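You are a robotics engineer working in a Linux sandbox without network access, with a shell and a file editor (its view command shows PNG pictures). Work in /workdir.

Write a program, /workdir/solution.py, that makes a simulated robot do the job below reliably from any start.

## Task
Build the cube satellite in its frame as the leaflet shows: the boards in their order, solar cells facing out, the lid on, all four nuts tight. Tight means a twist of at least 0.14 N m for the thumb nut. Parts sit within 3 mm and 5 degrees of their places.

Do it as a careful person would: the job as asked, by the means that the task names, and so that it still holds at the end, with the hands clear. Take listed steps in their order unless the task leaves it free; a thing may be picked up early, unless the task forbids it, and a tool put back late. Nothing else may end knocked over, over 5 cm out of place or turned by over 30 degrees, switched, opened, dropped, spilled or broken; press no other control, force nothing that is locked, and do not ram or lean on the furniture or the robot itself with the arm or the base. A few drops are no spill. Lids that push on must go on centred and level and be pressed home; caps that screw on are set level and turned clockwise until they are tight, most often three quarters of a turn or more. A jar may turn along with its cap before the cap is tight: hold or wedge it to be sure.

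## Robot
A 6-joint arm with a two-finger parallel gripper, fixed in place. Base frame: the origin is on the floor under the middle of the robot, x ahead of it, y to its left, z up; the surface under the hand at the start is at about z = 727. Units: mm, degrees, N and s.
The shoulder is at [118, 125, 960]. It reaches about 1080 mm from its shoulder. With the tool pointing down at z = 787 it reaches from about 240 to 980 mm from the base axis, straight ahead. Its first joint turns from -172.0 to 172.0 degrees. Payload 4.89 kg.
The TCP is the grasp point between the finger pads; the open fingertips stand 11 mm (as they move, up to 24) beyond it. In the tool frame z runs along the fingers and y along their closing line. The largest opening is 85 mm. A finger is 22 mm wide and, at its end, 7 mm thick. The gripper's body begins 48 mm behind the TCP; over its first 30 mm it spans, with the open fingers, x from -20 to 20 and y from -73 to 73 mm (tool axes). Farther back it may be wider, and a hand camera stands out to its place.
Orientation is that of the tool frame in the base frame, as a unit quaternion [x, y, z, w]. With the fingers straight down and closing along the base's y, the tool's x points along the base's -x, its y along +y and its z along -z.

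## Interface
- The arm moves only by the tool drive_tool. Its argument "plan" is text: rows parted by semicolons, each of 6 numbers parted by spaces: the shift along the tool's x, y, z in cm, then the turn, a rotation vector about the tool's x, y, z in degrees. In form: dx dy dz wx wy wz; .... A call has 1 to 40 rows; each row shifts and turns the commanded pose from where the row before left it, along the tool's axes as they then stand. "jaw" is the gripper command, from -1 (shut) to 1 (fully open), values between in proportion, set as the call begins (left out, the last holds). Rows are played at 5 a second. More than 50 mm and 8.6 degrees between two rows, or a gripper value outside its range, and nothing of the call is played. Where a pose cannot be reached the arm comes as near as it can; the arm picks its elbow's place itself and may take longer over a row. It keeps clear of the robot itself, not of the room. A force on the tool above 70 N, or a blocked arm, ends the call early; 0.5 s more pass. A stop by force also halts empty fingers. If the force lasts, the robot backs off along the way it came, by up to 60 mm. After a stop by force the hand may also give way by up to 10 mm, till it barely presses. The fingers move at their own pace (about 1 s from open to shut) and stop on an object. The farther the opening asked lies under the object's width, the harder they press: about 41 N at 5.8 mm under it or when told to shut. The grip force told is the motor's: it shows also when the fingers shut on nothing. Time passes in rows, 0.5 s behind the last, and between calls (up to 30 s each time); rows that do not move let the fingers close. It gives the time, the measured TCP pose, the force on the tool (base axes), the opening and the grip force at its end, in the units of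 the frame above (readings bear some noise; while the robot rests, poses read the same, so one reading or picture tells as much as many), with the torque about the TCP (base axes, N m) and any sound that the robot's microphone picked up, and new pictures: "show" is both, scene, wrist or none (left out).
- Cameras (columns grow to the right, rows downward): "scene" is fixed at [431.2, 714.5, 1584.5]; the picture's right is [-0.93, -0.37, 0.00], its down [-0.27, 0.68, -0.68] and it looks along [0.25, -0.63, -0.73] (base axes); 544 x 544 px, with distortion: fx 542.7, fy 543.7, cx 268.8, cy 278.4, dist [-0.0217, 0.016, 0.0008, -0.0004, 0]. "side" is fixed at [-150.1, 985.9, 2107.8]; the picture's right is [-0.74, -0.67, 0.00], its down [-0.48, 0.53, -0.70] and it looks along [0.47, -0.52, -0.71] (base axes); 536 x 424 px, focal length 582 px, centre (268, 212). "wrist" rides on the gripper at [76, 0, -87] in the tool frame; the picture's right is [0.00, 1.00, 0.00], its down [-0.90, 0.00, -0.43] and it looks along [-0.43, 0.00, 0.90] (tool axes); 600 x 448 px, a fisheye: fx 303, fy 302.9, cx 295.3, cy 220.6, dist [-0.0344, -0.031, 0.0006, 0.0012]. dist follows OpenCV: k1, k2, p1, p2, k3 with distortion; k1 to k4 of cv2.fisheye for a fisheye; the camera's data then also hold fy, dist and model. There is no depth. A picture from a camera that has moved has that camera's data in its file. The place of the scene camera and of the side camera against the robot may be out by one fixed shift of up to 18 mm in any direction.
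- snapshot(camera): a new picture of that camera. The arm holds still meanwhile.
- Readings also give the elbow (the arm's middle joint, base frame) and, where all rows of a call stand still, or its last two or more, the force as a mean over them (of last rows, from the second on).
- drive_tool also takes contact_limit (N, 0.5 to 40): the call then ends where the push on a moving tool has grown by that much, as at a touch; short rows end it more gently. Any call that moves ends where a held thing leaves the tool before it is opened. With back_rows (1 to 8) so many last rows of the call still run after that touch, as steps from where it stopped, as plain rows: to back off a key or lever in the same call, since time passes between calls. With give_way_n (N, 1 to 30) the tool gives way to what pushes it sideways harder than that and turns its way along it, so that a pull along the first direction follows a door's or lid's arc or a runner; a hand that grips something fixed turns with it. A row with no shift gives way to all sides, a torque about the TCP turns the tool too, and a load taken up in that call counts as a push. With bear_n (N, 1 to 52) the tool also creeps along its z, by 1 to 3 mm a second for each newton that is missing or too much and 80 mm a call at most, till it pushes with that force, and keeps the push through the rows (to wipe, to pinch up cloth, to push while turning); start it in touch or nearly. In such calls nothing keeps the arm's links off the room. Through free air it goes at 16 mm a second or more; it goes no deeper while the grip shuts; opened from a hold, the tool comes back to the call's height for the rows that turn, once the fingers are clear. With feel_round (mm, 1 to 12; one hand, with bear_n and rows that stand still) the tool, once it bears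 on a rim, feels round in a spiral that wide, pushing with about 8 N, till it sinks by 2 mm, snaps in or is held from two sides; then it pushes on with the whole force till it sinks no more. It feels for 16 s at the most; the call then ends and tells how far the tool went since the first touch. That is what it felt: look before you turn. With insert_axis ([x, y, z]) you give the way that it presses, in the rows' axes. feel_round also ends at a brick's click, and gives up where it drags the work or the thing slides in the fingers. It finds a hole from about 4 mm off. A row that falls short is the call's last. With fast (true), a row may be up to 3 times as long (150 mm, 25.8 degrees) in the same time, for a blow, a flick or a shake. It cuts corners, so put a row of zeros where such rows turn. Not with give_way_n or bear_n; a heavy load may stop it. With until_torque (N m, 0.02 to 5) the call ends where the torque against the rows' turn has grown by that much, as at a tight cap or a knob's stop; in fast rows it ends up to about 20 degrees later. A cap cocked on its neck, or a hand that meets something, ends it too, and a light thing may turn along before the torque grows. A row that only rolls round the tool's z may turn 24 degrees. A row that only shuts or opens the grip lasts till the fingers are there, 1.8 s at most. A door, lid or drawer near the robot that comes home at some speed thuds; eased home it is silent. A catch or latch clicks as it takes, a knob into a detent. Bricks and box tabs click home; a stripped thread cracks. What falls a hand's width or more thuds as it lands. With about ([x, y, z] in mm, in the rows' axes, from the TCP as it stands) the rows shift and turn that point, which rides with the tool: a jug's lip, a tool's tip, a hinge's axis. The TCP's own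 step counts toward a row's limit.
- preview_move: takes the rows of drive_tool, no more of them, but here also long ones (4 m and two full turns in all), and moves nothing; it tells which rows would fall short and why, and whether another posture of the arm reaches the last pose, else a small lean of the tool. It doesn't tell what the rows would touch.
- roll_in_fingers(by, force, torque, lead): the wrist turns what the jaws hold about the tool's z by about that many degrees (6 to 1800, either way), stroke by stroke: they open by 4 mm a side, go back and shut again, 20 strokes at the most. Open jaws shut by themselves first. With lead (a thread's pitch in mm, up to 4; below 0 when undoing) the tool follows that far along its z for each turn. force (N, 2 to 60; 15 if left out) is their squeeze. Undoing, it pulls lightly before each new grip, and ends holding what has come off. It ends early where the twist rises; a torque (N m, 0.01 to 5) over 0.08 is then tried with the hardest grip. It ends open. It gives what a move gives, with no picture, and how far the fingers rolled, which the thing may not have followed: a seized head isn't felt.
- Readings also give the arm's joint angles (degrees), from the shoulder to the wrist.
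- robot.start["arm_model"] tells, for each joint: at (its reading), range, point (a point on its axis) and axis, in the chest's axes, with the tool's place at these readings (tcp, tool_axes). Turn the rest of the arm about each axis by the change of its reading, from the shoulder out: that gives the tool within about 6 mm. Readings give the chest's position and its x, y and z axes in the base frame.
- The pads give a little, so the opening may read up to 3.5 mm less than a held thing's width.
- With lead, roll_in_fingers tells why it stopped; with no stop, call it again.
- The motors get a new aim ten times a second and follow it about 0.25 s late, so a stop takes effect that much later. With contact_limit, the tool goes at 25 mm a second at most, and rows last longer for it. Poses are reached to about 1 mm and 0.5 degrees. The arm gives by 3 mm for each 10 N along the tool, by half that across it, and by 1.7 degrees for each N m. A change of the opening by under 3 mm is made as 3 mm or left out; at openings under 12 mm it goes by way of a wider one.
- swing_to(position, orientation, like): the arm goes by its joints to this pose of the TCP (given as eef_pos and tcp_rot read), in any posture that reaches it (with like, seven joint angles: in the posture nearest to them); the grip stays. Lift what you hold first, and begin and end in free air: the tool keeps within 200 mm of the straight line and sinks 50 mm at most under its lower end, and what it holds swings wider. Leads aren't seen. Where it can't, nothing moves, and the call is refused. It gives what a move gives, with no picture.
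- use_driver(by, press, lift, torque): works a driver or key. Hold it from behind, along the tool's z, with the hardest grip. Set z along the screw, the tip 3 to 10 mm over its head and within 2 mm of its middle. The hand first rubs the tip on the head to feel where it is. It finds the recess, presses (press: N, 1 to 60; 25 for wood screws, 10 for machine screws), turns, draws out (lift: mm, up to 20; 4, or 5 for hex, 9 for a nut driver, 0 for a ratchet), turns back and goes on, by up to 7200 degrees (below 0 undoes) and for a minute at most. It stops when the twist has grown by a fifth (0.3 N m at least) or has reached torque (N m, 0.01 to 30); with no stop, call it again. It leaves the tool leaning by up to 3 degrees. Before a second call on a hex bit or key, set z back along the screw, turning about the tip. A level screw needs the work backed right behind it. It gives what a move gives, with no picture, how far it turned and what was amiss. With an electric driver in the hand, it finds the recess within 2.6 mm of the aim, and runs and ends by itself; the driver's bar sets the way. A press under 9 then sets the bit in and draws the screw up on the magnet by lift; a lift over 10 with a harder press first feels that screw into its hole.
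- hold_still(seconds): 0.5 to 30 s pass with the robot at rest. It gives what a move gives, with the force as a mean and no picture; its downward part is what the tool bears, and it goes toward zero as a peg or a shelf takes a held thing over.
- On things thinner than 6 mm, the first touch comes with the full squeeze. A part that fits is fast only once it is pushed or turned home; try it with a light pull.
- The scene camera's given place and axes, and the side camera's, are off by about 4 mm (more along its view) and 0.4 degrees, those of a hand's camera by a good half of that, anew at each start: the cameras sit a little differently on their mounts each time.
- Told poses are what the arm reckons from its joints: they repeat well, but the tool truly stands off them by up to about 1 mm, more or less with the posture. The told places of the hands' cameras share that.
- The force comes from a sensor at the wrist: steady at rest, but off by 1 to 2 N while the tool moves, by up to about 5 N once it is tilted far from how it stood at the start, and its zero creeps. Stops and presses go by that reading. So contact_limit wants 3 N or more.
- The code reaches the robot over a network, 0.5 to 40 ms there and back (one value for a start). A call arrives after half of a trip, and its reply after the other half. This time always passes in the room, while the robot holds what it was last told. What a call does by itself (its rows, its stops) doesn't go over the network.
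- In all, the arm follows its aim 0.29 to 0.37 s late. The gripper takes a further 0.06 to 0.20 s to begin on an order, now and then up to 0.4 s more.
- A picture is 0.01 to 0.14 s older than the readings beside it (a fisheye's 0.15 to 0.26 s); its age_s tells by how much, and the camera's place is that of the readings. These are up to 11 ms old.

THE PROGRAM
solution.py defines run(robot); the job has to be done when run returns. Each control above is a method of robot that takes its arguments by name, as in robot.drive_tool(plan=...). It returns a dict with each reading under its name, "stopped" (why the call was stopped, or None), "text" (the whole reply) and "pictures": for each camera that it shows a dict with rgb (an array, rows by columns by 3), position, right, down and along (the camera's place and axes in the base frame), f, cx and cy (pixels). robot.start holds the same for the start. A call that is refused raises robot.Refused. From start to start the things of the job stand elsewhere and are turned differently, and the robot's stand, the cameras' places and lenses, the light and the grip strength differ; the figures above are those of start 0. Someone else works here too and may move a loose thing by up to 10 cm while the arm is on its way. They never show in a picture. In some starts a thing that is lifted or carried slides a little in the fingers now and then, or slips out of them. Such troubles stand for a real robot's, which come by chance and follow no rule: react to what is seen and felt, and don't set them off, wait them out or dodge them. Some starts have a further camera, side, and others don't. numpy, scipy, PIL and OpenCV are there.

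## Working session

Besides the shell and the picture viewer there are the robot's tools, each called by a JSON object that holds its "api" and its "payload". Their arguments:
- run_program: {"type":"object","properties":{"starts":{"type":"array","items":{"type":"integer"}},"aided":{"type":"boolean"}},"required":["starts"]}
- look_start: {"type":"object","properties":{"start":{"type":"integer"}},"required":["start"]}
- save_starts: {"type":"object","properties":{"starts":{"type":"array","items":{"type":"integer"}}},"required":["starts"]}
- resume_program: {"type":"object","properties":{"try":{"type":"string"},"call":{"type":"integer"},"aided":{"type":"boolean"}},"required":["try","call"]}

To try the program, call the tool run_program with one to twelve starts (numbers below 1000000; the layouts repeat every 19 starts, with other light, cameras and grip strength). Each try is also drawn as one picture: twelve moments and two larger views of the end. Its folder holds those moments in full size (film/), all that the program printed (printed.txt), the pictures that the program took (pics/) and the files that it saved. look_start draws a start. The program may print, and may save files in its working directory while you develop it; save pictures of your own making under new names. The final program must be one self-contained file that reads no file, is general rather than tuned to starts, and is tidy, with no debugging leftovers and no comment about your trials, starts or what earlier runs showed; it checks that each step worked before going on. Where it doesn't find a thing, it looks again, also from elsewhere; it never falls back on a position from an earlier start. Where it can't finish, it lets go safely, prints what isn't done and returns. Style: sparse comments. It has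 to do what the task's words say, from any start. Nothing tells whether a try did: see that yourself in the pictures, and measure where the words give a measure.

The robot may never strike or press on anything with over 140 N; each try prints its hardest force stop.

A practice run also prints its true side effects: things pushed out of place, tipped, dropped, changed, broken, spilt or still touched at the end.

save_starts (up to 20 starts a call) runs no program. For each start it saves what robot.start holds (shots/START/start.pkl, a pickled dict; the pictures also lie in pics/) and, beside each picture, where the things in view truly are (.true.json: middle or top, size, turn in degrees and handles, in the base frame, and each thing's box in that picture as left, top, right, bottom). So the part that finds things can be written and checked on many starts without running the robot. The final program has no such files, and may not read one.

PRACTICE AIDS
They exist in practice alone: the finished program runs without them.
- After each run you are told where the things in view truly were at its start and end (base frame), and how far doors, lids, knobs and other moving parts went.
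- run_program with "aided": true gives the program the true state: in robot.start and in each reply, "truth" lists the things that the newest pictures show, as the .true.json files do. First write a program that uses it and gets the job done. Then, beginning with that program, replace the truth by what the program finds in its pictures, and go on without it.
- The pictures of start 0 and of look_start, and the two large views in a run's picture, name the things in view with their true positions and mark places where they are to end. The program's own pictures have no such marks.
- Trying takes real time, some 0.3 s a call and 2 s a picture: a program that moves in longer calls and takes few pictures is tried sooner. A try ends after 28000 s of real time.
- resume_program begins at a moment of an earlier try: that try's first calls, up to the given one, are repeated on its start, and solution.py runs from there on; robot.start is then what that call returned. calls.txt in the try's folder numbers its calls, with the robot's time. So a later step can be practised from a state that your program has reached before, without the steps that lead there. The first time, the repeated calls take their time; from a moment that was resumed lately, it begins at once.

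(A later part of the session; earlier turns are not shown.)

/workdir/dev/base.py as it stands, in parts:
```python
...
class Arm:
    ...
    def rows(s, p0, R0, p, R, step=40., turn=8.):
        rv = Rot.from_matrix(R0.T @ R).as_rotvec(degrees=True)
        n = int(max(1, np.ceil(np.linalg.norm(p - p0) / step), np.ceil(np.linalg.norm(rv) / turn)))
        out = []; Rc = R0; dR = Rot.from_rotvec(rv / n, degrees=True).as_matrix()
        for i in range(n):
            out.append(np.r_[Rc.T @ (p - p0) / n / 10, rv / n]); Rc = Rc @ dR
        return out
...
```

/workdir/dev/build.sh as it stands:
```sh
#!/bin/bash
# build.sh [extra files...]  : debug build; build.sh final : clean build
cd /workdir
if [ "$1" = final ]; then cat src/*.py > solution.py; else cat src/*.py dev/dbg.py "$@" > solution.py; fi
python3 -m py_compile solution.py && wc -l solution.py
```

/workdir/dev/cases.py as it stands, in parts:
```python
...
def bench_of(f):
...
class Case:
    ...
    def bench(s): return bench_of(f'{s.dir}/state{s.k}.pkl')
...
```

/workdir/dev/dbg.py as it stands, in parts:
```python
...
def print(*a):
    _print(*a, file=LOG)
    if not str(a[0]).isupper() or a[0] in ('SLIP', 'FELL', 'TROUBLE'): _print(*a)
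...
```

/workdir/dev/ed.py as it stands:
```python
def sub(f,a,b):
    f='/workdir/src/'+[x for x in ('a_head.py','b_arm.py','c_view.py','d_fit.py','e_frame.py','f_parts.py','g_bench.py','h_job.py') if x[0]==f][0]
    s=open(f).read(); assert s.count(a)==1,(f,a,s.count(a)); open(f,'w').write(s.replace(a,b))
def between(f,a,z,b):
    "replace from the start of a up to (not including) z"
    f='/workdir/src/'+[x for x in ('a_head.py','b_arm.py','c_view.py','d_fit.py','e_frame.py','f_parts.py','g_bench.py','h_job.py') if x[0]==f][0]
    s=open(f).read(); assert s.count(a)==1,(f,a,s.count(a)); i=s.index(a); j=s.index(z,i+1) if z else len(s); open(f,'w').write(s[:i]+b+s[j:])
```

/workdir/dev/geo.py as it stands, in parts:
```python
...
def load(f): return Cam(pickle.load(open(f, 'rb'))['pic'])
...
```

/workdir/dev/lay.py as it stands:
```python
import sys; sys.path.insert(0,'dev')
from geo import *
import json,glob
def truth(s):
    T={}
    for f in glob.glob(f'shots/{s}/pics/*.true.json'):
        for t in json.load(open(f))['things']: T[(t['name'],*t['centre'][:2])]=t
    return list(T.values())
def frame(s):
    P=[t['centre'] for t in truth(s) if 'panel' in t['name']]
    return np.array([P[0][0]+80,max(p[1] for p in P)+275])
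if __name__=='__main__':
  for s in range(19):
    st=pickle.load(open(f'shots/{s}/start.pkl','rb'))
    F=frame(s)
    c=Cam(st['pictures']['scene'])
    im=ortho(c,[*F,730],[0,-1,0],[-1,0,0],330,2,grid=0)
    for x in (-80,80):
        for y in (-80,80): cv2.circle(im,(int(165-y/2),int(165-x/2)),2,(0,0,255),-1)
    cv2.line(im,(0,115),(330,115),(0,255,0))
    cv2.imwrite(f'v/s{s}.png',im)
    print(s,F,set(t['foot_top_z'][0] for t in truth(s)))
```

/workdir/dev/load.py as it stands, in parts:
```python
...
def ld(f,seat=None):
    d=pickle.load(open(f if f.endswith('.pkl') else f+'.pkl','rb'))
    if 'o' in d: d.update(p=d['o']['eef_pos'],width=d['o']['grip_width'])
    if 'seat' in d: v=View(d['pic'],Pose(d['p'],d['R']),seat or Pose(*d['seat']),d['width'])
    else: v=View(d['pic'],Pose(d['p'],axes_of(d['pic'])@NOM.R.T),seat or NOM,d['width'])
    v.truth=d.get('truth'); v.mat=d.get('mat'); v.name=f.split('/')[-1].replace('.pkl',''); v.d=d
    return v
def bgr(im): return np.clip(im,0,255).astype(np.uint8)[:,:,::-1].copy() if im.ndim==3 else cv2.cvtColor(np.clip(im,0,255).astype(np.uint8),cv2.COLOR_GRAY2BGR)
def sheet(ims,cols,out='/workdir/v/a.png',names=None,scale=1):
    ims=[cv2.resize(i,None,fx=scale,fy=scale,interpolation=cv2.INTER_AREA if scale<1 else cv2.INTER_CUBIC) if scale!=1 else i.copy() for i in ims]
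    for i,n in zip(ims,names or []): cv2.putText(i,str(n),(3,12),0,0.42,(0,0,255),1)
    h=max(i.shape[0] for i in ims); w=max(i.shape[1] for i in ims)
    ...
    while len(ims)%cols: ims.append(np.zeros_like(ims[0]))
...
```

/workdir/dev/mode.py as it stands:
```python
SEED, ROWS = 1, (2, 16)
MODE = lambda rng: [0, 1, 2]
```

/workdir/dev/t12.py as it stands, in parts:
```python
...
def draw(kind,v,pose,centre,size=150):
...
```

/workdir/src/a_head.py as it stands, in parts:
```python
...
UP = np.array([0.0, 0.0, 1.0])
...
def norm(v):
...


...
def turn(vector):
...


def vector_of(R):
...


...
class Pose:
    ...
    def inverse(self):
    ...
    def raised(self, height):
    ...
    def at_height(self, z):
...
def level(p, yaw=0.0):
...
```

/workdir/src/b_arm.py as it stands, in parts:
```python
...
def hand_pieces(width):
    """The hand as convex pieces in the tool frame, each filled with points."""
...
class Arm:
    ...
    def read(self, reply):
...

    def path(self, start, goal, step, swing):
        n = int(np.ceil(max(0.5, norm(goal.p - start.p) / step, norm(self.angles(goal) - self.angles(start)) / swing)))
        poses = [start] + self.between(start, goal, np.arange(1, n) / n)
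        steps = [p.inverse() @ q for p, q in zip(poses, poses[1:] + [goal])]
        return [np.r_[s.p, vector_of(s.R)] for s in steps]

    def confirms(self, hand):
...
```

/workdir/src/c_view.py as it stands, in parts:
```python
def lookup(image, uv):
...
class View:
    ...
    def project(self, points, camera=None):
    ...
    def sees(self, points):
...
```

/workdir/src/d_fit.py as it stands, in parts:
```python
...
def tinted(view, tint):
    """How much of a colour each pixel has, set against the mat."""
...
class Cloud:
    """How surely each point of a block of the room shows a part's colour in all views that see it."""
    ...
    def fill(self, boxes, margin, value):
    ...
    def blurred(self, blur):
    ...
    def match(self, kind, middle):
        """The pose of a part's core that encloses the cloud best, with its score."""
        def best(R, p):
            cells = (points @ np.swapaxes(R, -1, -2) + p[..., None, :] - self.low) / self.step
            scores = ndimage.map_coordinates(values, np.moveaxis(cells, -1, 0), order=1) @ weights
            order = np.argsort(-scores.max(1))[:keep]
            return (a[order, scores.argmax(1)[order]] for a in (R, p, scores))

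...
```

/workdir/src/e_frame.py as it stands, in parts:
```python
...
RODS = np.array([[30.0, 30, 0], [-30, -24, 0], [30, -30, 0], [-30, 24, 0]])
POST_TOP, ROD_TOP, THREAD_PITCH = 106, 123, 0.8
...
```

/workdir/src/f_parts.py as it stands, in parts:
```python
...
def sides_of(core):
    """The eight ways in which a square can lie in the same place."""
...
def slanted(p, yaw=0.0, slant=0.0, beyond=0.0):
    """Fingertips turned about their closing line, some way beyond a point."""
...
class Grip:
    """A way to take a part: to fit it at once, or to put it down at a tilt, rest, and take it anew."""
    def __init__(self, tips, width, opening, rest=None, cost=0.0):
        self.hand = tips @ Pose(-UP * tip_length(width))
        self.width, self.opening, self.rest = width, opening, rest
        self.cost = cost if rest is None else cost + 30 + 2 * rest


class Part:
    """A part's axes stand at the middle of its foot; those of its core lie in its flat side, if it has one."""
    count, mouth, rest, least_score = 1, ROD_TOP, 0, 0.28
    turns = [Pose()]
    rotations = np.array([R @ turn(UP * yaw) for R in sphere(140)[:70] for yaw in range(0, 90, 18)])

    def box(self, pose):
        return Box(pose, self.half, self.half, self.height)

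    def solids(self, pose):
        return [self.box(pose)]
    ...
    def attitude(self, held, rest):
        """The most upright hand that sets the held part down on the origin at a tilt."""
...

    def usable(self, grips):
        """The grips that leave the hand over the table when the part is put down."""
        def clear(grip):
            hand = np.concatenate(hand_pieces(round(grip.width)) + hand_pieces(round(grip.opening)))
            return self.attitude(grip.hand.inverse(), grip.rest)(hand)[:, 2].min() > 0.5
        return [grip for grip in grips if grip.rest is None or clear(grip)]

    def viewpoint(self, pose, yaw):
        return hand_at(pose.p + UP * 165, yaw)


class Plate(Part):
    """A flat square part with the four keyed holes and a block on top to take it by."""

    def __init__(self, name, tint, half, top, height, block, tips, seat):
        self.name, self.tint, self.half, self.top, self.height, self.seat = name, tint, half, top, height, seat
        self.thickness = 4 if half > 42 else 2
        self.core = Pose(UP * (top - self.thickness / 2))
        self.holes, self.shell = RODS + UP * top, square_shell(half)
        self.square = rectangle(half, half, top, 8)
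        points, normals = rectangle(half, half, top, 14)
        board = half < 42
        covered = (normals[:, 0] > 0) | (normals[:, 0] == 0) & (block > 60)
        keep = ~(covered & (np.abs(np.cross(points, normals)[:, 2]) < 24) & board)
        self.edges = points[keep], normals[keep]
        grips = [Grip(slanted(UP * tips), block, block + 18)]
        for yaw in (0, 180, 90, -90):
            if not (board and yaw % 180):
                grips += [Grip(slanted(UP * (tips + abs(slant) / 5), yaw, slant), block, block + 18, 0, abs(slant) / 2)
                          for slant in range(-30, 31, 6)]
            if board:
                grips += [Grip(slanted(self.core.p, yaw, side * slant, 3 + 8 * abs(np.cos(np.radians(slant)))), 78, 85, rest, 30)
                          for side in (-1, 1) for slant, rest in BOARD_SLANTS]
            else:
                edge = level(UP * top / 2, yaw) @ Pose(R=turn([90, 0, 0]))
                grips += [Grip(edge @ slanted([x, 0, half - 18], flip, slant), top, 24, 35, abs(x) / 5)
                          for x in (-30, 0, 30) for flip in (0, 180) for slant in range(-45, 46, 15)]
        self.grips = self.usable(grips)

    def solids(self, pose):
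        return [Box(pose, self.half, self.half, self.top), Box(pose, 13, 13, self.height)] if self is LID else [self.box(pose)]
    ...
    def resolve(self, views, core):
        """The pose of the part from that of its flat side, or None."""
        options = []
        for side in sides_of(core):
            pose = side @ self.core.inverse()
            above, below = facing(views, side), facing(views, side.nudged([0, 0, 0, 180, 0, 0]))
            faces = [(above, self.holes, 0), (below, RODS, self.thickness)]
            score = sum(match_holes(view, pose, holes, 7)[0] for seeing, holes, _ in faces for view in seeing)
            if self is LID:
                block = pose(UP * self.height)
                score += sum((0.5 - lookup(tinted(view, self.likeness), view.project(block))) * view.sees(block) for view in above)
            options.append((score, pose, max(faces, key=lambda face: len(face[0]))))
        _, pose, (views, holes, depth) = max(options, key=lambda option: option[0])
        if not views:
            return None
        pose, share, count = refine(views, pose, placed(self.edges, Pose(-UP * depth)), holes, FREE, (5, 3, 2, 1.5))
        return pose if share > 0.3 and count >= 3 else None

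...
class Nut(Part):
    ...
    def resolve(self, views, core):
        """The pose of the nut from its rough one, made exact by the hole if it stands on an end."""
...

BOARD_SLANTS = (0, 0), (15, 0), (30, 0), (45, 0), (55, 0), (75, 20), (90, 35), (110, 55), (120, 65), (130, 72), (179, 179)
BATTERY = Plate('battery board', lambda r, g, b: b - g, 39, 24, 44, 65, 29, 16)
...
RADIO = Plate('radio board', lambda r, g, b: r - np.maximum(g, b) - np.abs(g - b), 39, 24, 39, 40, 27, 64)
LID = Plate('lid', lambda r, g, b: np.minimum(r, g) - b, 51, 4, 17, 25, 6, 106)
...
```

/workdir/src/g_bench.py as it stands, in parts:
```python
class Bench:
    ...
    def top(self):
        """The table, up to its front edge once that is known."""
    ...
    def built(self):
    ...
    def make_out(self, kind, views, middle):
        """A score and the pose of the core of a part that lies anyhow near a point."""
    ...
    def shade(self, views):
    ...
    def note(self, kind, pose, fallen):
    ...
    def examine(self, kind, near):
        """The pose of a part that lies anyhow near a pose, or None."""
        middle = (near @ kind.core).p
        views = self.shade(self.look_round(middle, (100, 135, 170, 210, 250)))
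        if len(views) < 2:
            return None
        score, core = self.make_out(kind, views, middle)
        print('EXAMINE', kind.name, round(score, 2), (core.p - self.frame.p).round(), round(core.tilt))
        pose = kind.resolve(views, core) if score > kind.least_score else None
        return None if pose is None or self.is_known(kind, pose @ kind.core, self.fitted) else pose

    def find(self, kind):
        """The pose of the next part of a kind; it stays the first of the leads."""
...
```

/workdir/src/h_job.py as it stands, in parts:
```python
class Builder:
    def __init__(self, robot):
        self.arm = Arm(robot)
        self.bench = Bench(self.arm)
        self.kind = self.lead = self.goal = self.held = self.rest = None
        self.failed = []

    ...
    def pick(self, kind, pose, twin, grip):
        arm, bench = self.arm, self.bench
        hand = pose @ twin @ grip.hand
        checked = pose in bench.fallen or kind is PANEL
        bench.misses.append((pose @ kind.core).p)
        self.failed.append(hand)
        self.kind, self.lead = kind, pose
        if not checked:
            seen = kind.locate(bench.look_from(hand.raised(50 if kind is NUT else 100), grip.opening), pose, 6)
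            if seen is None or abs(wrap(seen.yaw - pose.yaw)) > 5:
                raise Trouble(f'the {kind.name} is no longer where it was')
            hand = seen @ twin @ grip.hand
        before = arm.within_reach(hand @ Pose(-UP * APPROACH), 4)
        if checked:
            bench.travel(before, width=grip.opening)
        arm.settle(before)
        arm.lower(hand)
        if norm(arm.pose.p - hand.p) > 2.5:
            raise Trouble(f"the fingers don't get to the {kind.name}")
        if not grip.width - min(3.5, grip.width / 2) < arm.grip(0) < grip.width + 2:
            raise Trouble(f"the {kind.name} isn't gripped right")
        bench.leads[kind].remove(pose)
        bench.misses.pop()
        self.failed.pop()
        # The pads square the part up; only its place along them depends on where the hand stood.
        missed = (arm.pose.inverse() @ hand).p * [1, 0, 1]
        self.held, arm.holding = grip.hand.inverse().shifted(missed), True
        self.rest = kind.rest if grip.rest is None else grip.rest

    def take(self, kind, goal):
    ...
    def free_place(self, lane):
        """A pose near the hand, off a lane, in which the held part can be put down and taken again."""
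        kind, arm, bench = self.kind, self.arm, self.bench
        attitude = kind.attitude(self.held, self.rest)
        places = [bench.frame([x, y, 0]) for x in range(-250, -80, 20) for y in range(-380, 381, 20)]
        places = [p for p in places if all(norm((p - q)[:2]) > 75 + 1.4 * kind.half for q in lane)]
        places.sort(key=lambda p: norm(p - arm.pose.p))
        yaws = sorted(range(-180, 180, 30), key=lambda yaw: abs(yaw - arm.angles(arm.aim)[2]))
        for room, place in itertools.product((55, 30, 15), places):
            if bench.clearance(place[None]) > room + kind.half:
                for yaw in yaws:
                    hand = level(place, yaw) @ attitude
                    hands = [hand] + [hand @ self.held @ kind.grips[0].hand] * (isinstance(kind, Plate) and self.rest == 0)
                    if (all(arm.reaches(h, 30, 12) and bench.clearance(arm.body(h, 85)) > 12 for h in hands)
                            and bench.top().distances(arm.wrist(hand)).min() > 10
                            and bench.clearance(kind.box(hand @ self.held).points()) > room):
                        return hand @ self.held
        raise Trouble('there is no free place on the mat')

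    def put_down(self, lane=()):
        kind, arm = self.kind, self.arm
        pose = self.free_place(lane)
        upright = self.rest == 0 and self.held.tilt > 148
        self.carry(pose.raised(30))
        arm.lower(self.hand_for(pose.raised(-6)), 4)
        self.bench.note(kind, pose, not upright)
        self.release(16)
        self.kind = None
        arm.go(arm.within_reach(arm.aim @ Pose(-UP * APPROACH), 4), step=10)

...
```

```bash
cd /workdir && cat > /tmp/s.py <<'E'
import sys; sys.path.insert(0,'dev')
from load import *
def crop(f,p,h=75):
    v=ld(f); F=Pose(*v.d['frame']); u=v.project(F(p)).astype(int); im=cv2.copyMakeBorder(bgr(v.rgb),200,200,200,200,0)
    return cv2.resize(im[u[1]+200-h:u[1]+200+h,u[0]+200-h:u[0]+200+h],(360,360),interpolation=cv2.INTER_CUBIC)
ims=[crop(f,[31,193,20],100) for f in sorted(glob.glob('runs/034_start11/02[4-7]*.pkl'))]
ims+=[crop(f,[-2,20,61],100) for f in sorted(glob.glob('runs/034_start13/02[4-7]*.pkl'))]
ims+=[crop(f,[0,0,84],100) for f in sorted(glob.glob('runs/034_start8/04[89]*.pkl')+glob.glob('runs/034_start8/05[01]*.pkl'))]
sheet(ims,4)
E
python3 /tmp/s.py
```

```text
(no output)
```

View /workdir/v/a.png

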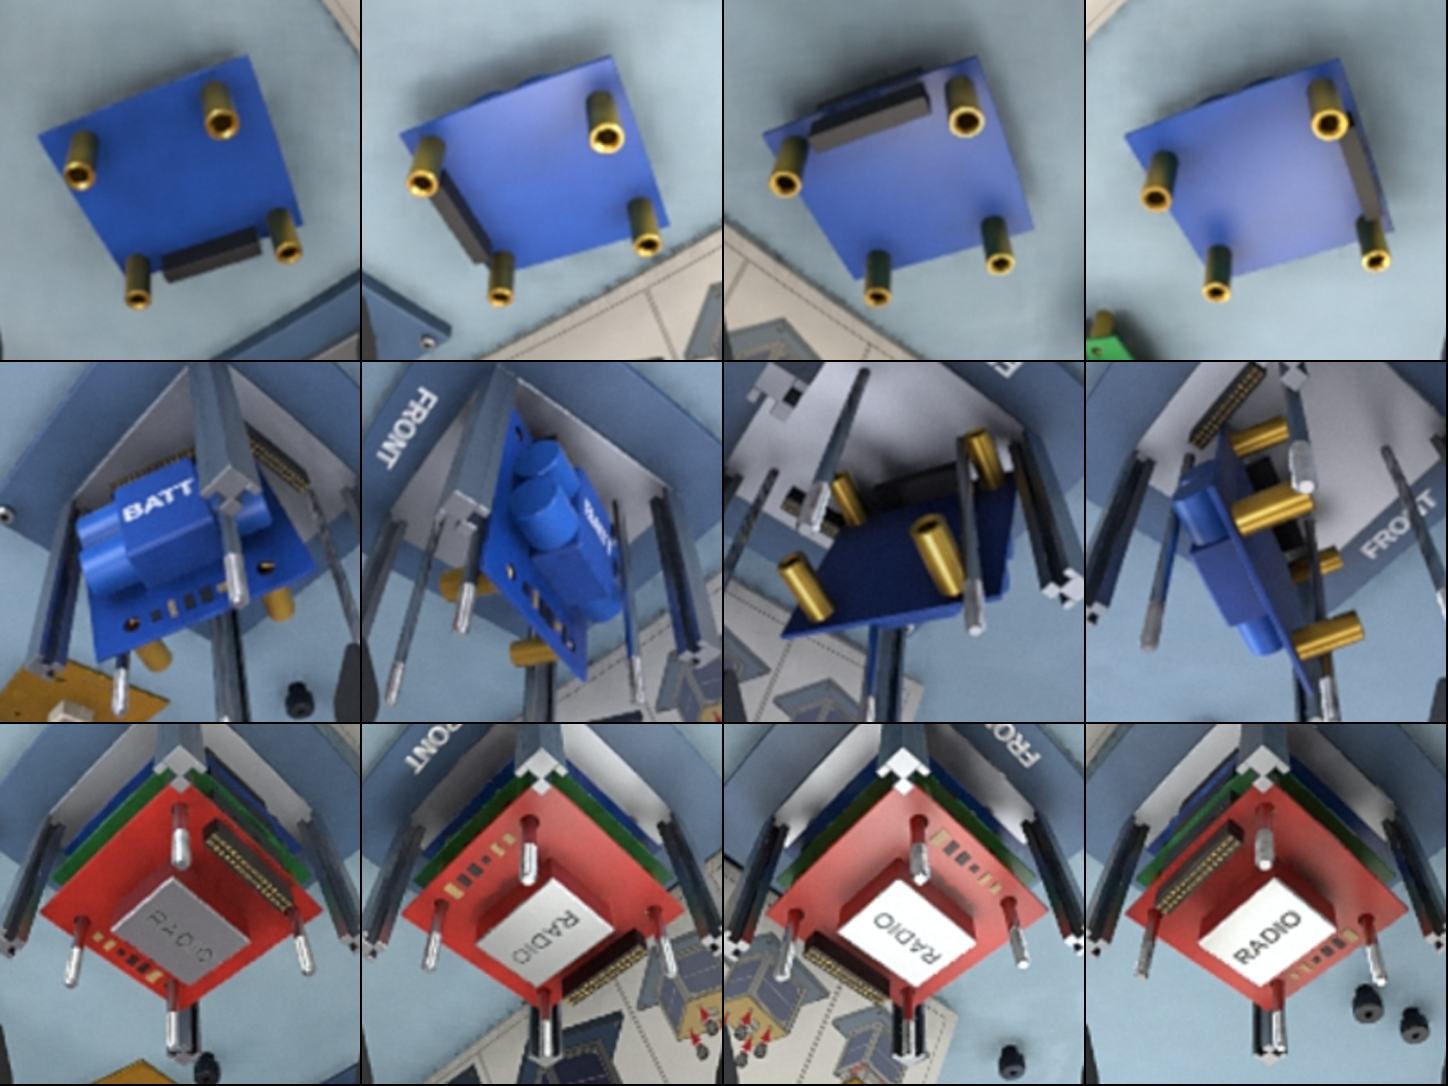

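```bash
cd /workdir && cat > dev/slips.py <<'E'
import glob,re,sys
import numpy as np
for f in sorted(glob.glob('runs/0*/log.txt')):
    if f.split('/')[1][:3] < (sys.argv[1] if len(sys.argv)>1 else '000'): continue
    g=None; kind=None; L=open(f).read().split('\n'); n=0
    for i,l in enumerate(L):
        if l.startswith('FOUND'): kind=' '.join(l.split()[1:3]).split('[')[0]
        m=re.match(r'([\d.]+) (\S+) p \[(.*?)\]',l)
        if not m: continue
        t=float(m[1]); p=np.array(m[3].split(),float)
        if 'pick>grip' in m[2] or 'take>grip' in m[2]: g=(t,p); n+=1
        if 'left the tool' in l and g:
            nxt=next((x for x in L[i:] if x.startswith('FOUND')),'')
            print(f.split('/')[1],n,kind,'dt %.1f'%(t-g[0]),'up %.0f'%(p[2]-g[1][2]),'away %.0f'%np.linalg.norm((p-g[1])[:2]),m[2].split('>')[-2],re.sub(' +',' ',nxt[nxt.find('['):]))
E
python3 dev/slips.py
```

```text
025_start0 3 None dt 1.4 up 49 away 1 rise 
025_start2 2 None dt 3.3 up 130 away 158 travel 
025_start3 2 None dt 1.9 up 51 away 2 travel 
026_start9 3 None dt 3.1 up 54 away 108 travel 
027_start1 5 None dt 2.7 up 62 away 89 travel 
028_start7 1 None dt 1.4 up 50 away 0 rise 
029_start0 9 lid  dt 1.2 up 32 away 0 rise [-204.7 -108.4 2.3] 0 -33
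029_start2 10 thumb nut dt 1.2 up 32 away 0 rise [-122.1 212.5 11.2] 0 -20
029_start3 9 lid  dt 1.7 up 34 away 2 travel [-199.9 -127.2 2.4] 0 83
029_start7 11 thumb nut dt 3.2 up 143 away 164 travel [-45.7 -95.7 11.5] 0 11
029_start9 7 solar panel dt 2.7 up 56 away 90 travel 
033_start21 5 solar panel dt 4.4 up 136 away 283 travel [-38.3 -59.6 48.3] 107 12
033_start21 6 solar panel dt 2.6 up 117 away 9 travel [-148.8 -75.4 2.6] 180 75
033_start24 7 solar panel dt 4.2 up 110 away 257 travel [-118.9 -230.1 15.9] 19 0
034_start11 13 battery board dt 6.0 up 78 away 27 travel [-67.1 121.7 20.2] 180 169
034_start15 4 computer board dt 2.4 up 94 away 47 travel [-76.1 145.3 23.3] 0 -8
034_start17 12 battery board dt 14.0 up 76 away 81 travel [-11.9 294.6 22.1] 175 -151
034_start17 27 battery board dt 11.7 up 88 away 47 travel 
```

```bash
cd /workdir && cat dev/t12.py; echo ------; cat dev/t9.py; echo -----; cat dev/cases.py | head -60
```

```text
from cases import *
import time
def draw(kind,v,pose,centre,size=150):
    im,M=crop(v,centre,max(25,1.9*kind.half),size)
    if pose is None: return im
    p=pose@kind.core
    if kind is NUT: lines=[circle(9.5,11)[0],circle(9.5,-3)[0],circle(6,-11)[0]]
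    else: lines=[np.array([[1,1,0],[1,0,0],[1,-1,0],[0,-1,0],[-1,-1,0],[-1,0,0],[-1,1,0],[0,1,0]])*kind.half,np.array([[0,0,20],[0,0,0],[30,0,0],[0,0,0]])]
    for l in lines: cv2.polylines(im,[((v.project(p(l))@M[:,:2].T+M[:,2])*16).astype(np.int32)],True,(255,0,255),1,cv2.LINE_AA,4)
    return im
def report(c,pose):
    k=c.kind; R=pose.R@turn(UP*(90*isinstance(k,Plate))).T
    e=pose(UP*k.height/2)-c.centre; dy=wrap(heading(R[:,0])-c.truth['yaw'])
    if k is PANEL: dy=wrap(2*dy)/2
    return f"{e.round(1)} tilt {pose.tilt:.0f}/{c.truth['tilt']} dyaw {dy*(k is not NUT):.0f} face {(pose@k.core).tilt:.0f}"
if __name__=='__main__':
  ims=[];names=[]
  rng=np.random.default_rng(1)
  for c in cases(*sys.argv[2:]):
    if sys.argv[1] not in c.kind.name: continue
    vs=c.views('close'); b=c.bench()
    if not vs: continue
    for v in vs: v.behind(b.built())
    t1=time.time()
    s,p=b.make_out(c.kind,vs,c.centre+rng.normal(size=3)*c.kind.half/6)
    pose=c.kind.resolve(vs,p)
    print(c.name,c.kind.name,round(s,2),pose and report(c,pose),round(time.time()-t1,1))
    for v in (vs*4)[:4]: ims.append(draw(c.kind,v,pose,c.centre)); names.append('')
    names[-4]=c.name; names[-3]=f'{s:.2f}'
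  sheet(ims,12,names=names)
------
from load import *
K={k.name:k for k in (BATTERY,COMPUTER,RADIO,LID)}
import time
n=0;bad=0;errs=[]
for f in sorted(glob.glob('/workdir/runs/0[12]*/*_glance.pkl')+glob.glob('/workdir/runs/0[12]*/*_pick.pkl')+glob.glob('/workdir/runs/0[12]*/*_find.pkl')):
    v=ld(f)
    if not v.truth or v.mat is None: continue
    T=[(t,k) for t in v.truth for k in K.values() if k.name in t['name'] and norm((t['centre']-v.tool.p)[:2])<15 and t['centre'][2]<752 and t['tilt']<3]
    if not T: continue
    t,k=T[0]
    near=level(np.r_[np.array(t['centre'][:2])+np.random.normal(size=2)*3,v.d['frame'][0][2]])
    p=k.locate(v,near,12); n+=1
    if p is None: print('none',f,k.name); bad+=1; continue
    e=np.r_[(p.p-t['centre'])[:2],wrap(p.yaw-t['yaw']-90)]; errs.append(e)
    if norm(e[:2])>2 or abs(e[2])>2: print(f,k.name,e)
print(n,bad,np.std(errs,axis=0))
-----
from load import *
KINDS={k.name:k for k in (BATTERY,COMPUTER,RADIO,LID,NUT,PANEL)}
def bench_of(f):
    d=pickle.load(open(f,'rb')); fallen=set()
    def rich(o):
        if isinstance(o,tuple) and o and isinstance(o[0],str):
            if o[0]=='Pose': return Pose(o[1],o[2])
            if o[0]=='Part': return KINDS[o[1]]
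            x=Box.__new__(Box); x.pose,x.half=rich(o[1]),o[2]; return x
        if isinstance(o,list): return [rich(x) for x in o]
        if isinstance(o,dict): return {KINDS[k]:rich(v) for k,v in o.items()}
        return o
    b=Bench(None)
    for k,v in d['bench'].items(): setattr(b,k,rich(v))
    return b
class Case:
    def __init__(s,f):
        s.__dict__.update(pickle.load(open(f,'rb'))); s.dir=os.path.dirname(f); s.k=f.split('case')[-1][:-4]
        s.name=s.dir.split('/')[-1].replace('_start','s')+'/'+s.k; s.kind=KINDS[s.kind]; s.centre=np.array(s.truth['centre'],float)
    def bench(s): return bench_of(f'{s.dir}/state{s.k}.pkl')
    def views(s,which): return [ld(glob.glob(f'{s.dir}/{n:03d}_*.pkl')[0]) for n in getattr(s,which)]
def cases(*pats): return [Case(f) for p in pats or ['*'] for f in sorted(glob.glob(f'/workdir/runs/{p}/case*.pkl'))]
def crop(v,p,half,size=200,im=None):
    c=v.project(p); r=half*303/norm(p-v.camera.p); k=size/2/r
    M=np.array([[k,0,size/2-k*c[0]],[0,k,size/2-k*c[1]]])
    return cv2.warpAffine(bgr(v.rgb) if im is None else bgr(im),M,(size,size),flags=cv2.INTER_LINEAR),M
if __name__=='__main__':
    ims=[];names=[]
    for c in cases(*sys.argv[1:]):
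        vs=c.views('close'); ims+=[crop(v,c.centre,max(30,1.9*c.kind.half))[0] for v in vs]+[np.zeros((200,200,3),np.uint8)]*(4-len(vs)); names+=[c.name,str(c.truth['tilt']),'','']
    sheet(ims,8,names=names)
```

```bash
cd /workdir && cat > dev/t15.py <<'E'
"t15.py run_start state first_pic kind x y z : examine again, verbosely"
from t12 import *
import load
def again(run,state,n,kind,p,show=True):
    b=bench_of(f'/workdir/runs/{run}/state{state}.pkl')
    vs=[ld(glob.glob(f'/workdir/runs/{run}/{k:03d}_*.pkl')[0]) for k in range(n-3,n+1)]
    vs=b.shade([v for v in vs if 'examine' in v.name])
    s,core=b.make_out(kind,vs,b.frame(p))
    r=load.refine
    def spy(*a,**k):
        o=r(*a,**k); print('  refine',len(a[0]),round(o[1],2),o[2],(b.frame.inverse()@o[0]@kind.core).p.round(1),round(o[0].tilt),round(o[0].yaw)); spy.last=o[0]; return o
    load.refine=spy; spy.last=None
    pose=kind.resolve(vs,core); load.refine=r
    print(run,n,round(s,2),(core.p-b.frame.p).round(),round(core.tilt),pose is not None)
    return [draw(kind,v,pose or spy.last or core@kind.core.inverse(),core.p,240) for v in vs]
if __name__=='__main__':
    ims=[]
    for n in (27,39,49,71): ims+=again('034_start13',0,n,BATTERY,[-2,25,60])
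    sheet(ims,4)
E
cd dev && python3 t15.py
```

```text
  refine 2 0.67 0 [-2.6 25.2 60.8] 81 -59
034_start13 27 0.57 [-2. 26. 63.] 82 False
  refine 2 0.6 1 [-2.  30.5 60.7] 77 121
034_start13 39 0.54 [-2. 30. 58.] 78 False
  refine 2 0.64 0 [ 0.6 28.  63.5] 80 -67
034_start13 49 0.54 [-2. 28. 59.] 82 False
  refine 2 0.6 1 [-0.3 27.3 64.4] 84 134
034_start13 71 0.53 [-2. 26. 60.] 83 False
```

View /workdir/v/a.png

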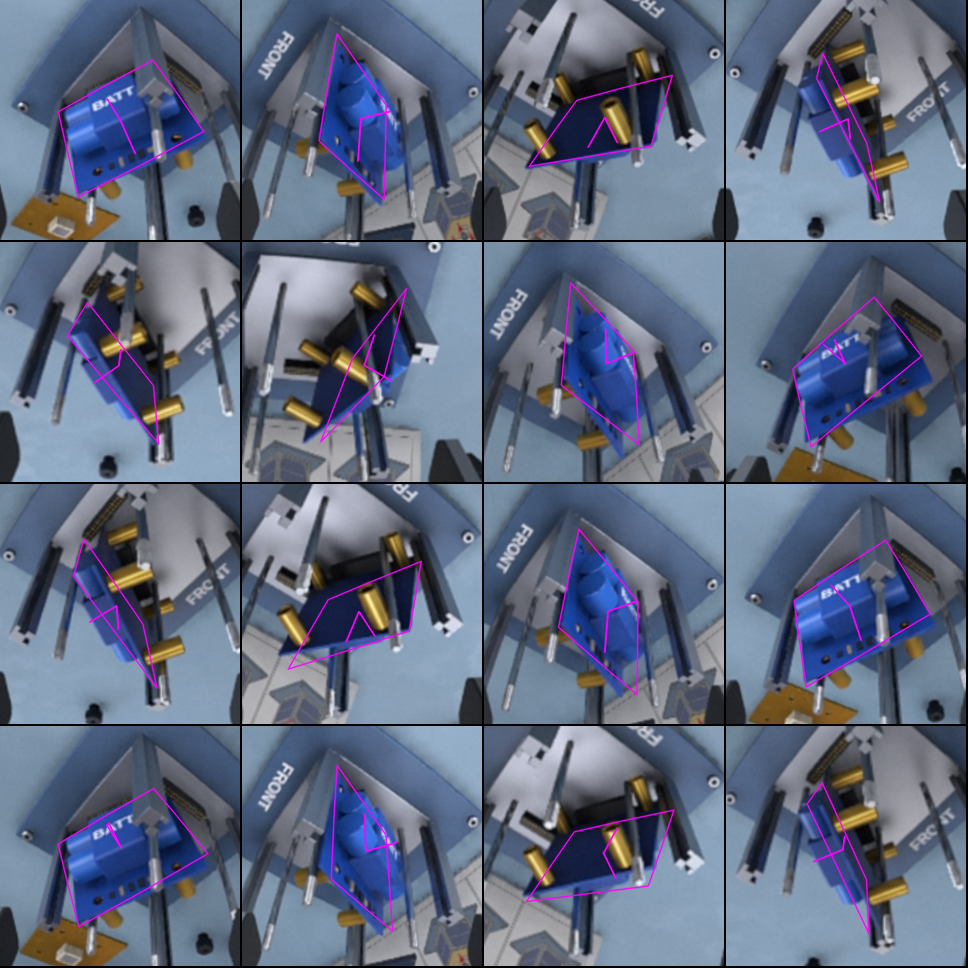

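```bash
cd /workdir && python3 dev/ev.py 034_start17 'Stopped' 0 22 1 | cut -c1-150; python3 dev/ev.py 034_start11 'fingers don' 0 5 1 | cut -c1-150; cd dev; cat > /tmp/s.py <<'E'
import sys; sys.path.insert(0,'/workdir/dev')
from t15 import *
fs=sorted(glob.glob('/workdir/runs/034_start17/*examine*'))
ims=[]
for f in fs[-1::-4][:6][::2]: ims+=again('034_start17',0,int(f.split('/')[-1][:3]),BATTERY,[-29,297,20])
sheet(ims,4)
E
python3 /tmp/s.py
```

```text
2486 pick>lower [866.3 138.8 750.3] a [-43.3 -25. -59.8] F [1.3 0.8 1.4] w 85.1 g 0.1 
2488 pick>grip [866.3 138.9 750.6] a [-43.3 -24.9 -59.8] F [1.3 0.9 1.5] w 78.1 g 22.2 
2499 put_down>carry>travel [840.1 178.3 838.4] a [13.1 -27.2 -95.9] F [-1.3 0.4 -0.3] w 48.1 g 1.6 @ 1: the held thing left the tool
Trouble: a part slipped out of the fingers.
2501 recover>let_go>grip [840.2 178.4 838.4] a [13. -27.3 -95.9] F [-1.7 -0.1 -0.4] w 58.8 g 0.0 
2503 recover>let_go [819.7 169. 877.] a [13. -27.3 -95.9] F [-1.3 0.5 -0.1] w 58.8 g 0.0 
STRAYS battery board [(0.58, -26, 295, 15), (0.24, 115, 28, 47), (0.13, -339, 527, 49)] 330_search_round
EXAMINE battery board 0.52 [-22. 291.  15.] 24 334_examine_round
EXAMINE battery board 0.01 [-33. 194.  53.] 40 338_examine_round
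STRAYS battery board [(0.57, -26, 295, 20), (0.25, 120, 23, 43)] 349_search_round
EXAMINE battery board 0.52 [-22. 291.  16.] 22 353_examine_round
STRAYS battery board [(0.42, -85, -269, 49), (0.27, 134, -15, 75), (0.31, -79, -411, 49), (0.29, -76, -333, 57), (0.53, -39, 282, 31), (0.48, -11, 306
EXAMINE battery board 0.31 [ -85. -269.   51.] 90 363_examine_round
EXAMINE battery board 0.25 [ -84. -410.   52.] 91 367_examine_round
EXAMINE battery board 0.25 [ -84. -316.   51.] 90 371_examine_round
STRAYS battery board [(0.58, -28, 296, 23), (0.24, 154, 11, 83)] 376_search_round
EXAMINE battery board 0.52 [-22. 292.  16.] 23 380_examine_round
STRAYS battery board [(0.47, -78, -401, 64), (0.23, 119, -12, 62), (0.29, -79, -270, 51), (0.12, -127, -277, 179), (0.51, -38, 287, 32)] 386_survey
EXAMINE battery board 0.29 [ -85. -410.   52.] 89 390_examine_round
EXAMINE battery board 0.37 [ -85. -270.   52.] 90 394_examine_round
STRAYS battery board [(0.57, -27, 296, 23), (0.26, 153, 13, 83)] 399_search_round
EXAMINE battery board 0.52 [-22. 291.  17.] 25 403_examine_round
Stopped: battery board no battery board is to be found
STRAYS battery board [(0.58, -38, 130, 17), (0.26, 121, 103, 76)] 187_search_round
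EXAMINE battery board 0.58 [-39. 130.  21.] 2 191_examine_round
FOUND battery board [-38.6 130.5  20. ] 180 -145
GRIP 65 [-0.  6. 20.] 120
1530 pick>lower [824.3 106.7 755.5] a [-49.3 -34.8 124.9] F [-0.4 -1.8 -1.2] w 85.1 g 0.1 
Trouble: the fingers don't get to the battery board.
1531 recover>let_go>grip [824.4 106.7 755.6] a [-49.4 -34.7 124.7] F [-0.4 -1.8 -1.3] w 85.1 g 0.0 
  refine 4 0.47 0 [-24.3 291.5  18.2] 25 -130
034_start17 403 0.52 [-22. 291.  16.] 28 False
  refine 4 0.0 0 [-49.9 307.2  36.4] 92 -78
034_start17 390 0.11 [-49. 307.  36.] 92 False
  refine 4 0.0 0 [-58.3 277.6  36.9] 87 99
034_start17 371 0.11 [-58. 278.  37.] 87 False
```

View /workdir/v/a.png

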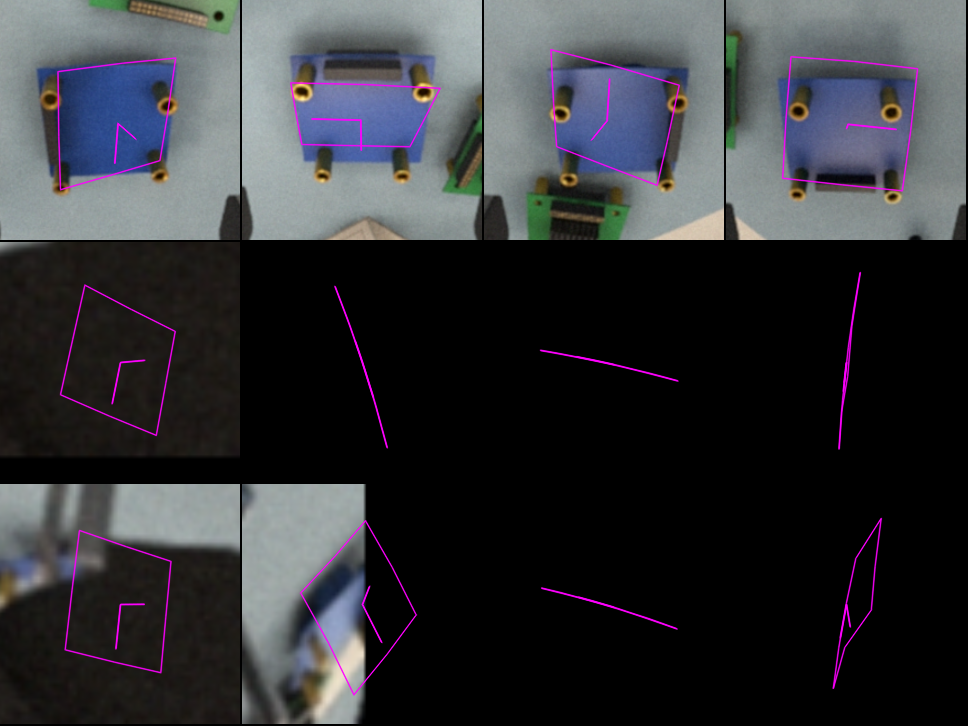

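```bash
cd /workdir/dev && cat > /tmp/s.py <<'E'
import sys; sys.path.insert(0,'/workdir/dev')
from t15 import *
run='034_start17';kind=BATTERY
b=bench_of(f'/workdir/runs/{run}/state0.pkl')
vs=b.shade([ld(glob.glob(f'/workdir/runs/{run}/{k:03d}_*.pkl')[0]) for k in range(400,404)])
t=[t for t in vs[-1].truth if 'battery' in t['name']][0]; print(t['centre']-b.frame.p,t['yaw'],t['tilt'])
mid=b.frame([-27,296,23]); size=2.2*39+6
cl=Cloud(vs,kind,mid-size,mid+size,kind.half/20); cl.fill([b.top()]+b.built(),-kind.half/12,0)
for blur in (0.12,0.06,0.02):
  V=cl.blurred(blur*39); P,W=kind.shell
  sc=lambda p: ndimage.map_coordinates(V,((p(P)-cl.low)/cl.step).T,order=1)@W
  print(blur,[round(sc(level(np.r_[t['centre'][:2],b.table+z],t['yaw'])),2) for z in (13,17,21,25)], sc(cl.match(kind,mid)[1]))
sheet([crop(v,mid,70,240,im=255*tinted(v,kind.likeness))[0] for v in vs],4)
E
python3 /tmp/s.py
```

```text
[-28.93 296.57  22.49] -126.0 180
0.12 [np.float64(0.33), np.float64(0.34), np.float64(0.34), np.float64(0.32)] 0.36605939674363003
0.06 [np.float64(0.37), np.float64(0.42), np.float64(0.44), np.float64(0.39)] 0.4459055710709229
0.02 [np.float64(0.39), np.float64(0.49), np.float64(0.53), np.float64(0.46)] 0.5221911845475514
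```

View /workdir/v/a.png

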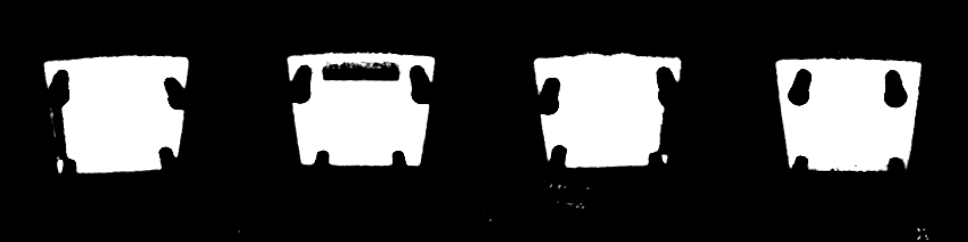

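```bash
cd /workdir && cat > /tmp/e.py <<'E'
import sys; sys.path.insert(0,'dev')
from ed import *
sub('d','order=1) @ weights\n','order=1) @ weights + kind.flatness * R[..., 2, 2] ** 40\n')
sub('f','count, mouth, rest, least_score = 1, ROD_TOP, 0, 0.28','count, mouth, rest, least_score, flatness, most_drop = 1, ROD_TOP, 0, 0.28, 0, 0')
sub('f','''        self.width, self.opening, self.rest = width, opening, rest
''','''        self.width, self.opening, self.rest, self.drop = width, opening, rest, 0
''')
between('f','    def usable(self, grips):','    def viewpoint','''    def usable(self, grips):
        """The grips that leave the hand over the table when the part is put down, or let go just above it."""
        for grip in grips:
            if grip.rest is not None:
                hand = np.concatenate(hand_pieces(round(grip.width)) + hand_pieces(round(grip.opening)))
                lowest = self.attitude(grip.hand.inverse(), grip.rest)(hand)[:, 2].min()
                grip.drop = 0 if lowest > 0.5 else 7 - lowest
                grip.cost += 2 * grip.drop
        return [grip for grip in grips if grip.drop <= self.most_drop]

''')
sub('f','''    """A flat square part with the four keyed holes and a block on top to take it by."""

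''','''    """A flat square part with the four keyed holes and a block on top to take it by."""
    flatness = 0.05

''')
sub('f','''        board = half < 42
''','''        board = half < 42
        self.most_drop = 36 * board
''')
between('f','''            else:
                edge = level(UP * top / 2, yaw)''','''        self.grips = self.usable(grips)

    def solids''','''            edge = self.core @ level(UP * 0, yaw) @ Pose(R=turn([90, 0, 0]))
            grips += [Grip(edge @ slanted([x, 0, half - 18 + 4 * board], flip, slant), self.thickness, 24 + 10 * board, 35, abs(x) / 5 + 60 * board)
                      for x in ((0,) if board else (-30, 0, 30)) for flip in (0, 180) for slant in range(-45, 46, 15)]
''')
sub('f','''                score += sum((0.5 - lookup(tinted(view, self.likeness), view.project(block))) * view.sees(block) for view in above)
''','''                score += sum((0.5 - lookup(tinted(view, self.likeness), view.project(block))) * view.sees(block) for view in above)
            else:
                score += sum(lookup(tinted(view, LID.likeness), view.project(pose(RODS + UP * 9))).sum() for view in below)
''')
sub('f','return pose if share > 0.3 and count >= 3 else None','return pose if share > 0.3 and count >= 3 or share > 0.5 and 50 < pose.tilt < 130 else None')
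sub('f','(75, 20), (90, 35), (110, 55), (120, 65), (130, 72), (179, 179)','(75, 20), (90, 35), (100, 38), (110, 38), (120, 38), (130, 38), (179, 179)')
sub('g','''        pose = kind.resolve(views, core) if score > kind.least_score else None
''','''        if score < kind.least_score:
            return None
        on_rods = self.frame.at_height(core.p[2]) @ kind.core.inverse()
        if isinstance(kind, Plate) and min(norm(vector_of(side.R.T @ on_rods.R)) for side in sides_of(core)) < 6:
            if norm((core.p - on_rods.p)[:2]) < 3 and on_rods.p[2] < self.table + ROD_TOP - 2:
                return on_rods
        pose = kind.resolve(views, core)
''')
sub('h','''        if not grip.width - min(3.5, grip.width / 2) < arm.grip(0) < grip.width + 2:''',
'''        if not grip.width - min(3.5, grip.width / 3) < arm.grip(0) < (grip.width + 2 if grip.rest is None else grip.opening - 4):''')
sub('h','''        self.rest = kind.rest if grip.rest is None else grip.rest
''','''        self.rest, self.drop = kind.rest if grip.rest is None else grip.rest, grip.drop
''')
sub('h','self.held = self.rest = None','self.held = self.rest = self.drop = None')
sub('h','attitude = kind.attitude(self.held, self.rest)','attitude = kind.attitude(self.held, self.rest).raised(self.drop)')
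sub('h','self.bench.note(kind, pose, not upright)','self.bench.note(kind, pose.raised(-self.drop), not upright)')
sub('b','''        return [np.r_[s.p, vector_of(s.R)] for s in steps]
''','''        rows = np.array([np.r_[s.p, vector_of(s.R)] for s in steps])
        if norm(rows[:, 3:]).max() > 1.06 * swing and n < 150:
            return self.path(start, goal, step, swing, n + 1 + n // 5)
        return list(rows)
''')
sub('b','''    def path(self, start, goal, step, swing):
        n = int(np.ceil(max(0.5, ''','''    def path(self, start, goal, step, swing, least=1):
        n = int(np.ceil(max(least, ''')
E
python3 /tmp/e.py && cd dev && python3 t15.py && cat > /tmp/s.py <<'E'
import sys; sys.path.insert(0,'/workdir/dev')
from t15 import *
again('034_start17',0,403,BATTERY,[-29,297,20])
for k in (BATTERY,RADIO):
    print(k.name,len(k.grips))
    for g in k.grips:
        if g.rest and g.rest<100 and g.width==78 and abs(g.hand.R[1,1])>0.9: print(round(np.degrees(np.arccos(-g.hand.R[2,2]))),g.rest,round(g.drop),round(g.cost),'cam',g.hand.R[2,0].round(1),end=' | ')
    print()
    print([(round(g.drop),round(g.cost)) for g in k.grips if g.width==2][:14])
E
python3 /tmp/s.py; python3 t12.py board | tail -40
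```

```text
  refine 2 0.67 0 [-2.5 25.5 61.2] 82 -58
034_start13 27 0.57 [-2. 26. 62.] 98 True
  refine 2 0.6 1 [-2.  30.5 60.7] 77 121
034_start13 39 0.54 [-2. 30. 58.] 78 True
  refine 2 0.64 0 [ 0.6 28.  63.5] 80 -67
034_start13 49 0.54 [-2. 28. 59.] 82 True
  refine 2 0.65 0 [-2.7 25.1 60.8] 82 -57
034_start13 71 0.53 [-2. 26. 60.] 83 True
  refine 4 0.83 16 [-29.1 296.4  20.4] 180 144
034_start17 403 0.6 [-28. 296.  21.] 1 True
battery board 167
75 20 0 100 cam -1.0 | 90 35 0 130 cam -1.0 | 100 38 0 136 cam -1.0 | 110 38 20 177 cam -0.9 | 75 20 0 100 cam 1.0 | 90 35 0 130 cam 1.0 | 100 38 0 136 cam 1.0 | 110 38 0 136 cam 0.9 | 120 38 0 136 cam 0.9 | 130 38 23 182 cam 0.8 | 75 20 0 100 cam -1.0 | 90 35 0 130 cam -1.0 | 100 38 0 136 cam -1.0 | 110 38 20 177 cam -0.9 | 75 20 0 100 cam 1.0 | 90 35 0 130 cam 1.0 | 100 38 0 136 cam 1.0 | 110 38 0 136 cam 0.9 | 120 38 0 136 cam 0.9 | 130 38 23 182 cam 0.8 | 
[(0, 160), (0, 160), (0, 160), (0, 160), (0, 160), (0, 160), (0, 160), (0, 160), (0, 160), (0, 160), (0, 160), (0, 160), (0, 160), (0, 160)]
radio board 167
75 20 0 100 cam -1.0 | 90 35 0 130 cam -1.0 | 100 38 0 136 cam -1.0 | 110 38 20 177 cam -0.9 | 75 20 0 100 cam 1.0 | 90 35 0 130 cam 1.0 | 100 38 0 136 cam 1.0 | 110 38 0 136 cam 0.9 | 120 38 0 136 cam 0.9 | 130 38 23 182 cam 0.8 | 75 20 0 100 cam -1.0 | 90 35 0 130 cam -1.0 | 100 38 0 136 cam -1.0 | 110 38 20 177 cam -0.9 | 75 20 0 100 cam 1.0 | 90 35 0 130 cam 1.0 | 100 38 0 136 cam 1.0 | 110 38 0 136 cam 0.9 | 120 38 0 136 cam 0.9 | 130 38 23 182 cam 0.8 | 
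[(0, 160), (0, 160), (0, 160), (0, 160), (0, 160), (0, 160), (0, 160), (0, 160), (0, 160), (0, 160), (0, 160), (0, 160), (0, 160), (0, 160)]
024s1/2 radio board 0.76 [0.7 0.  0.3] tilt 0/0 dyaw 0 face 0 2.1
024s4/1 computer board 0.63 [ 0.5 -0.  -0.8] tilt 180/180 dyaw 0 face 180 2.1
024s4/2 radio board 0.73 [ 0.7  0.1 -0.5] tilt 180/180 dyaw -1 face 180 2.2
026s1/2 radio board 0.73 [ 0.5  0.6 -0.4] tilt 9/10 dyaw -0 face 9 2.0
026s10/0 battery board 0.66 [ 0.3  0.6 -2.6] tilt 180/180 dyaw -0 face 180 2.0
026s10/1 computer board 0.68 [ 0.2  0.6 -1.5] tilt 172/172 dyaw 0 face 172 2.1
026s10/2 radio board 0.73 [ 0.8  1.3 -1.4] tilt 180/180 dyaw 0 face 180 2.1
026s4/1 computer board 0.53 [ 0.9 -0.1 -0.9] tilt 10/10 dyaw 0 face 10 2.0
026s4/2 radio board 0.69 [ 0.3  0.6 -0.4] tilt 180/180 dyaw -0 face 180 2.1
026s5/2 radio board 0.77 [-0.1 -0.4  0.3] tilt 0/0 dyaw 0 face 0 2.0
026s6/2 radio board 0.57 [-1.  -0.  -0.9] tilt 42/43 dyaw 1 face 42 1.9
026s8/1 computer board 0.53 [-0.7  0.6 -1. ] tilt 171/171 dyaw -0 face 171 2.3
026s8/2 radio board 0.62 [ 0.   1.2 -1. ] tilt 158/157 dyaw 0 face 158 2.0
026s9/0 battery board 0.67 [ 0.5  0.3 -0.4] tilt 180/180 dyaw 0 face 180 2.0
026s9/1 computer board 0.68 [ 1.1 -0.8 -0. ] tilt 180/180 dyaw 0 face 180 2.0
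026s9/2 radio board 0.76 [0.4 0.3 0.8] tilt 0/0 dyaw -1 face 0 2.2
028s7/0 battery board 0.88 [0.5 0.4 0.5] tilt 0/0 dyaw 0 face 0 1.8
```

```bash
cd /workdir && python3 - <<'E'
import sys; sys.path.insert(0,'dev')
from ed import *
sub('h','min(3.5, grip.width / 3)','min(3.5, grip.width / 2)')
E
dev/build.sh dev/drops.py dev/mode.py
```

```text
1883 solution.py
```

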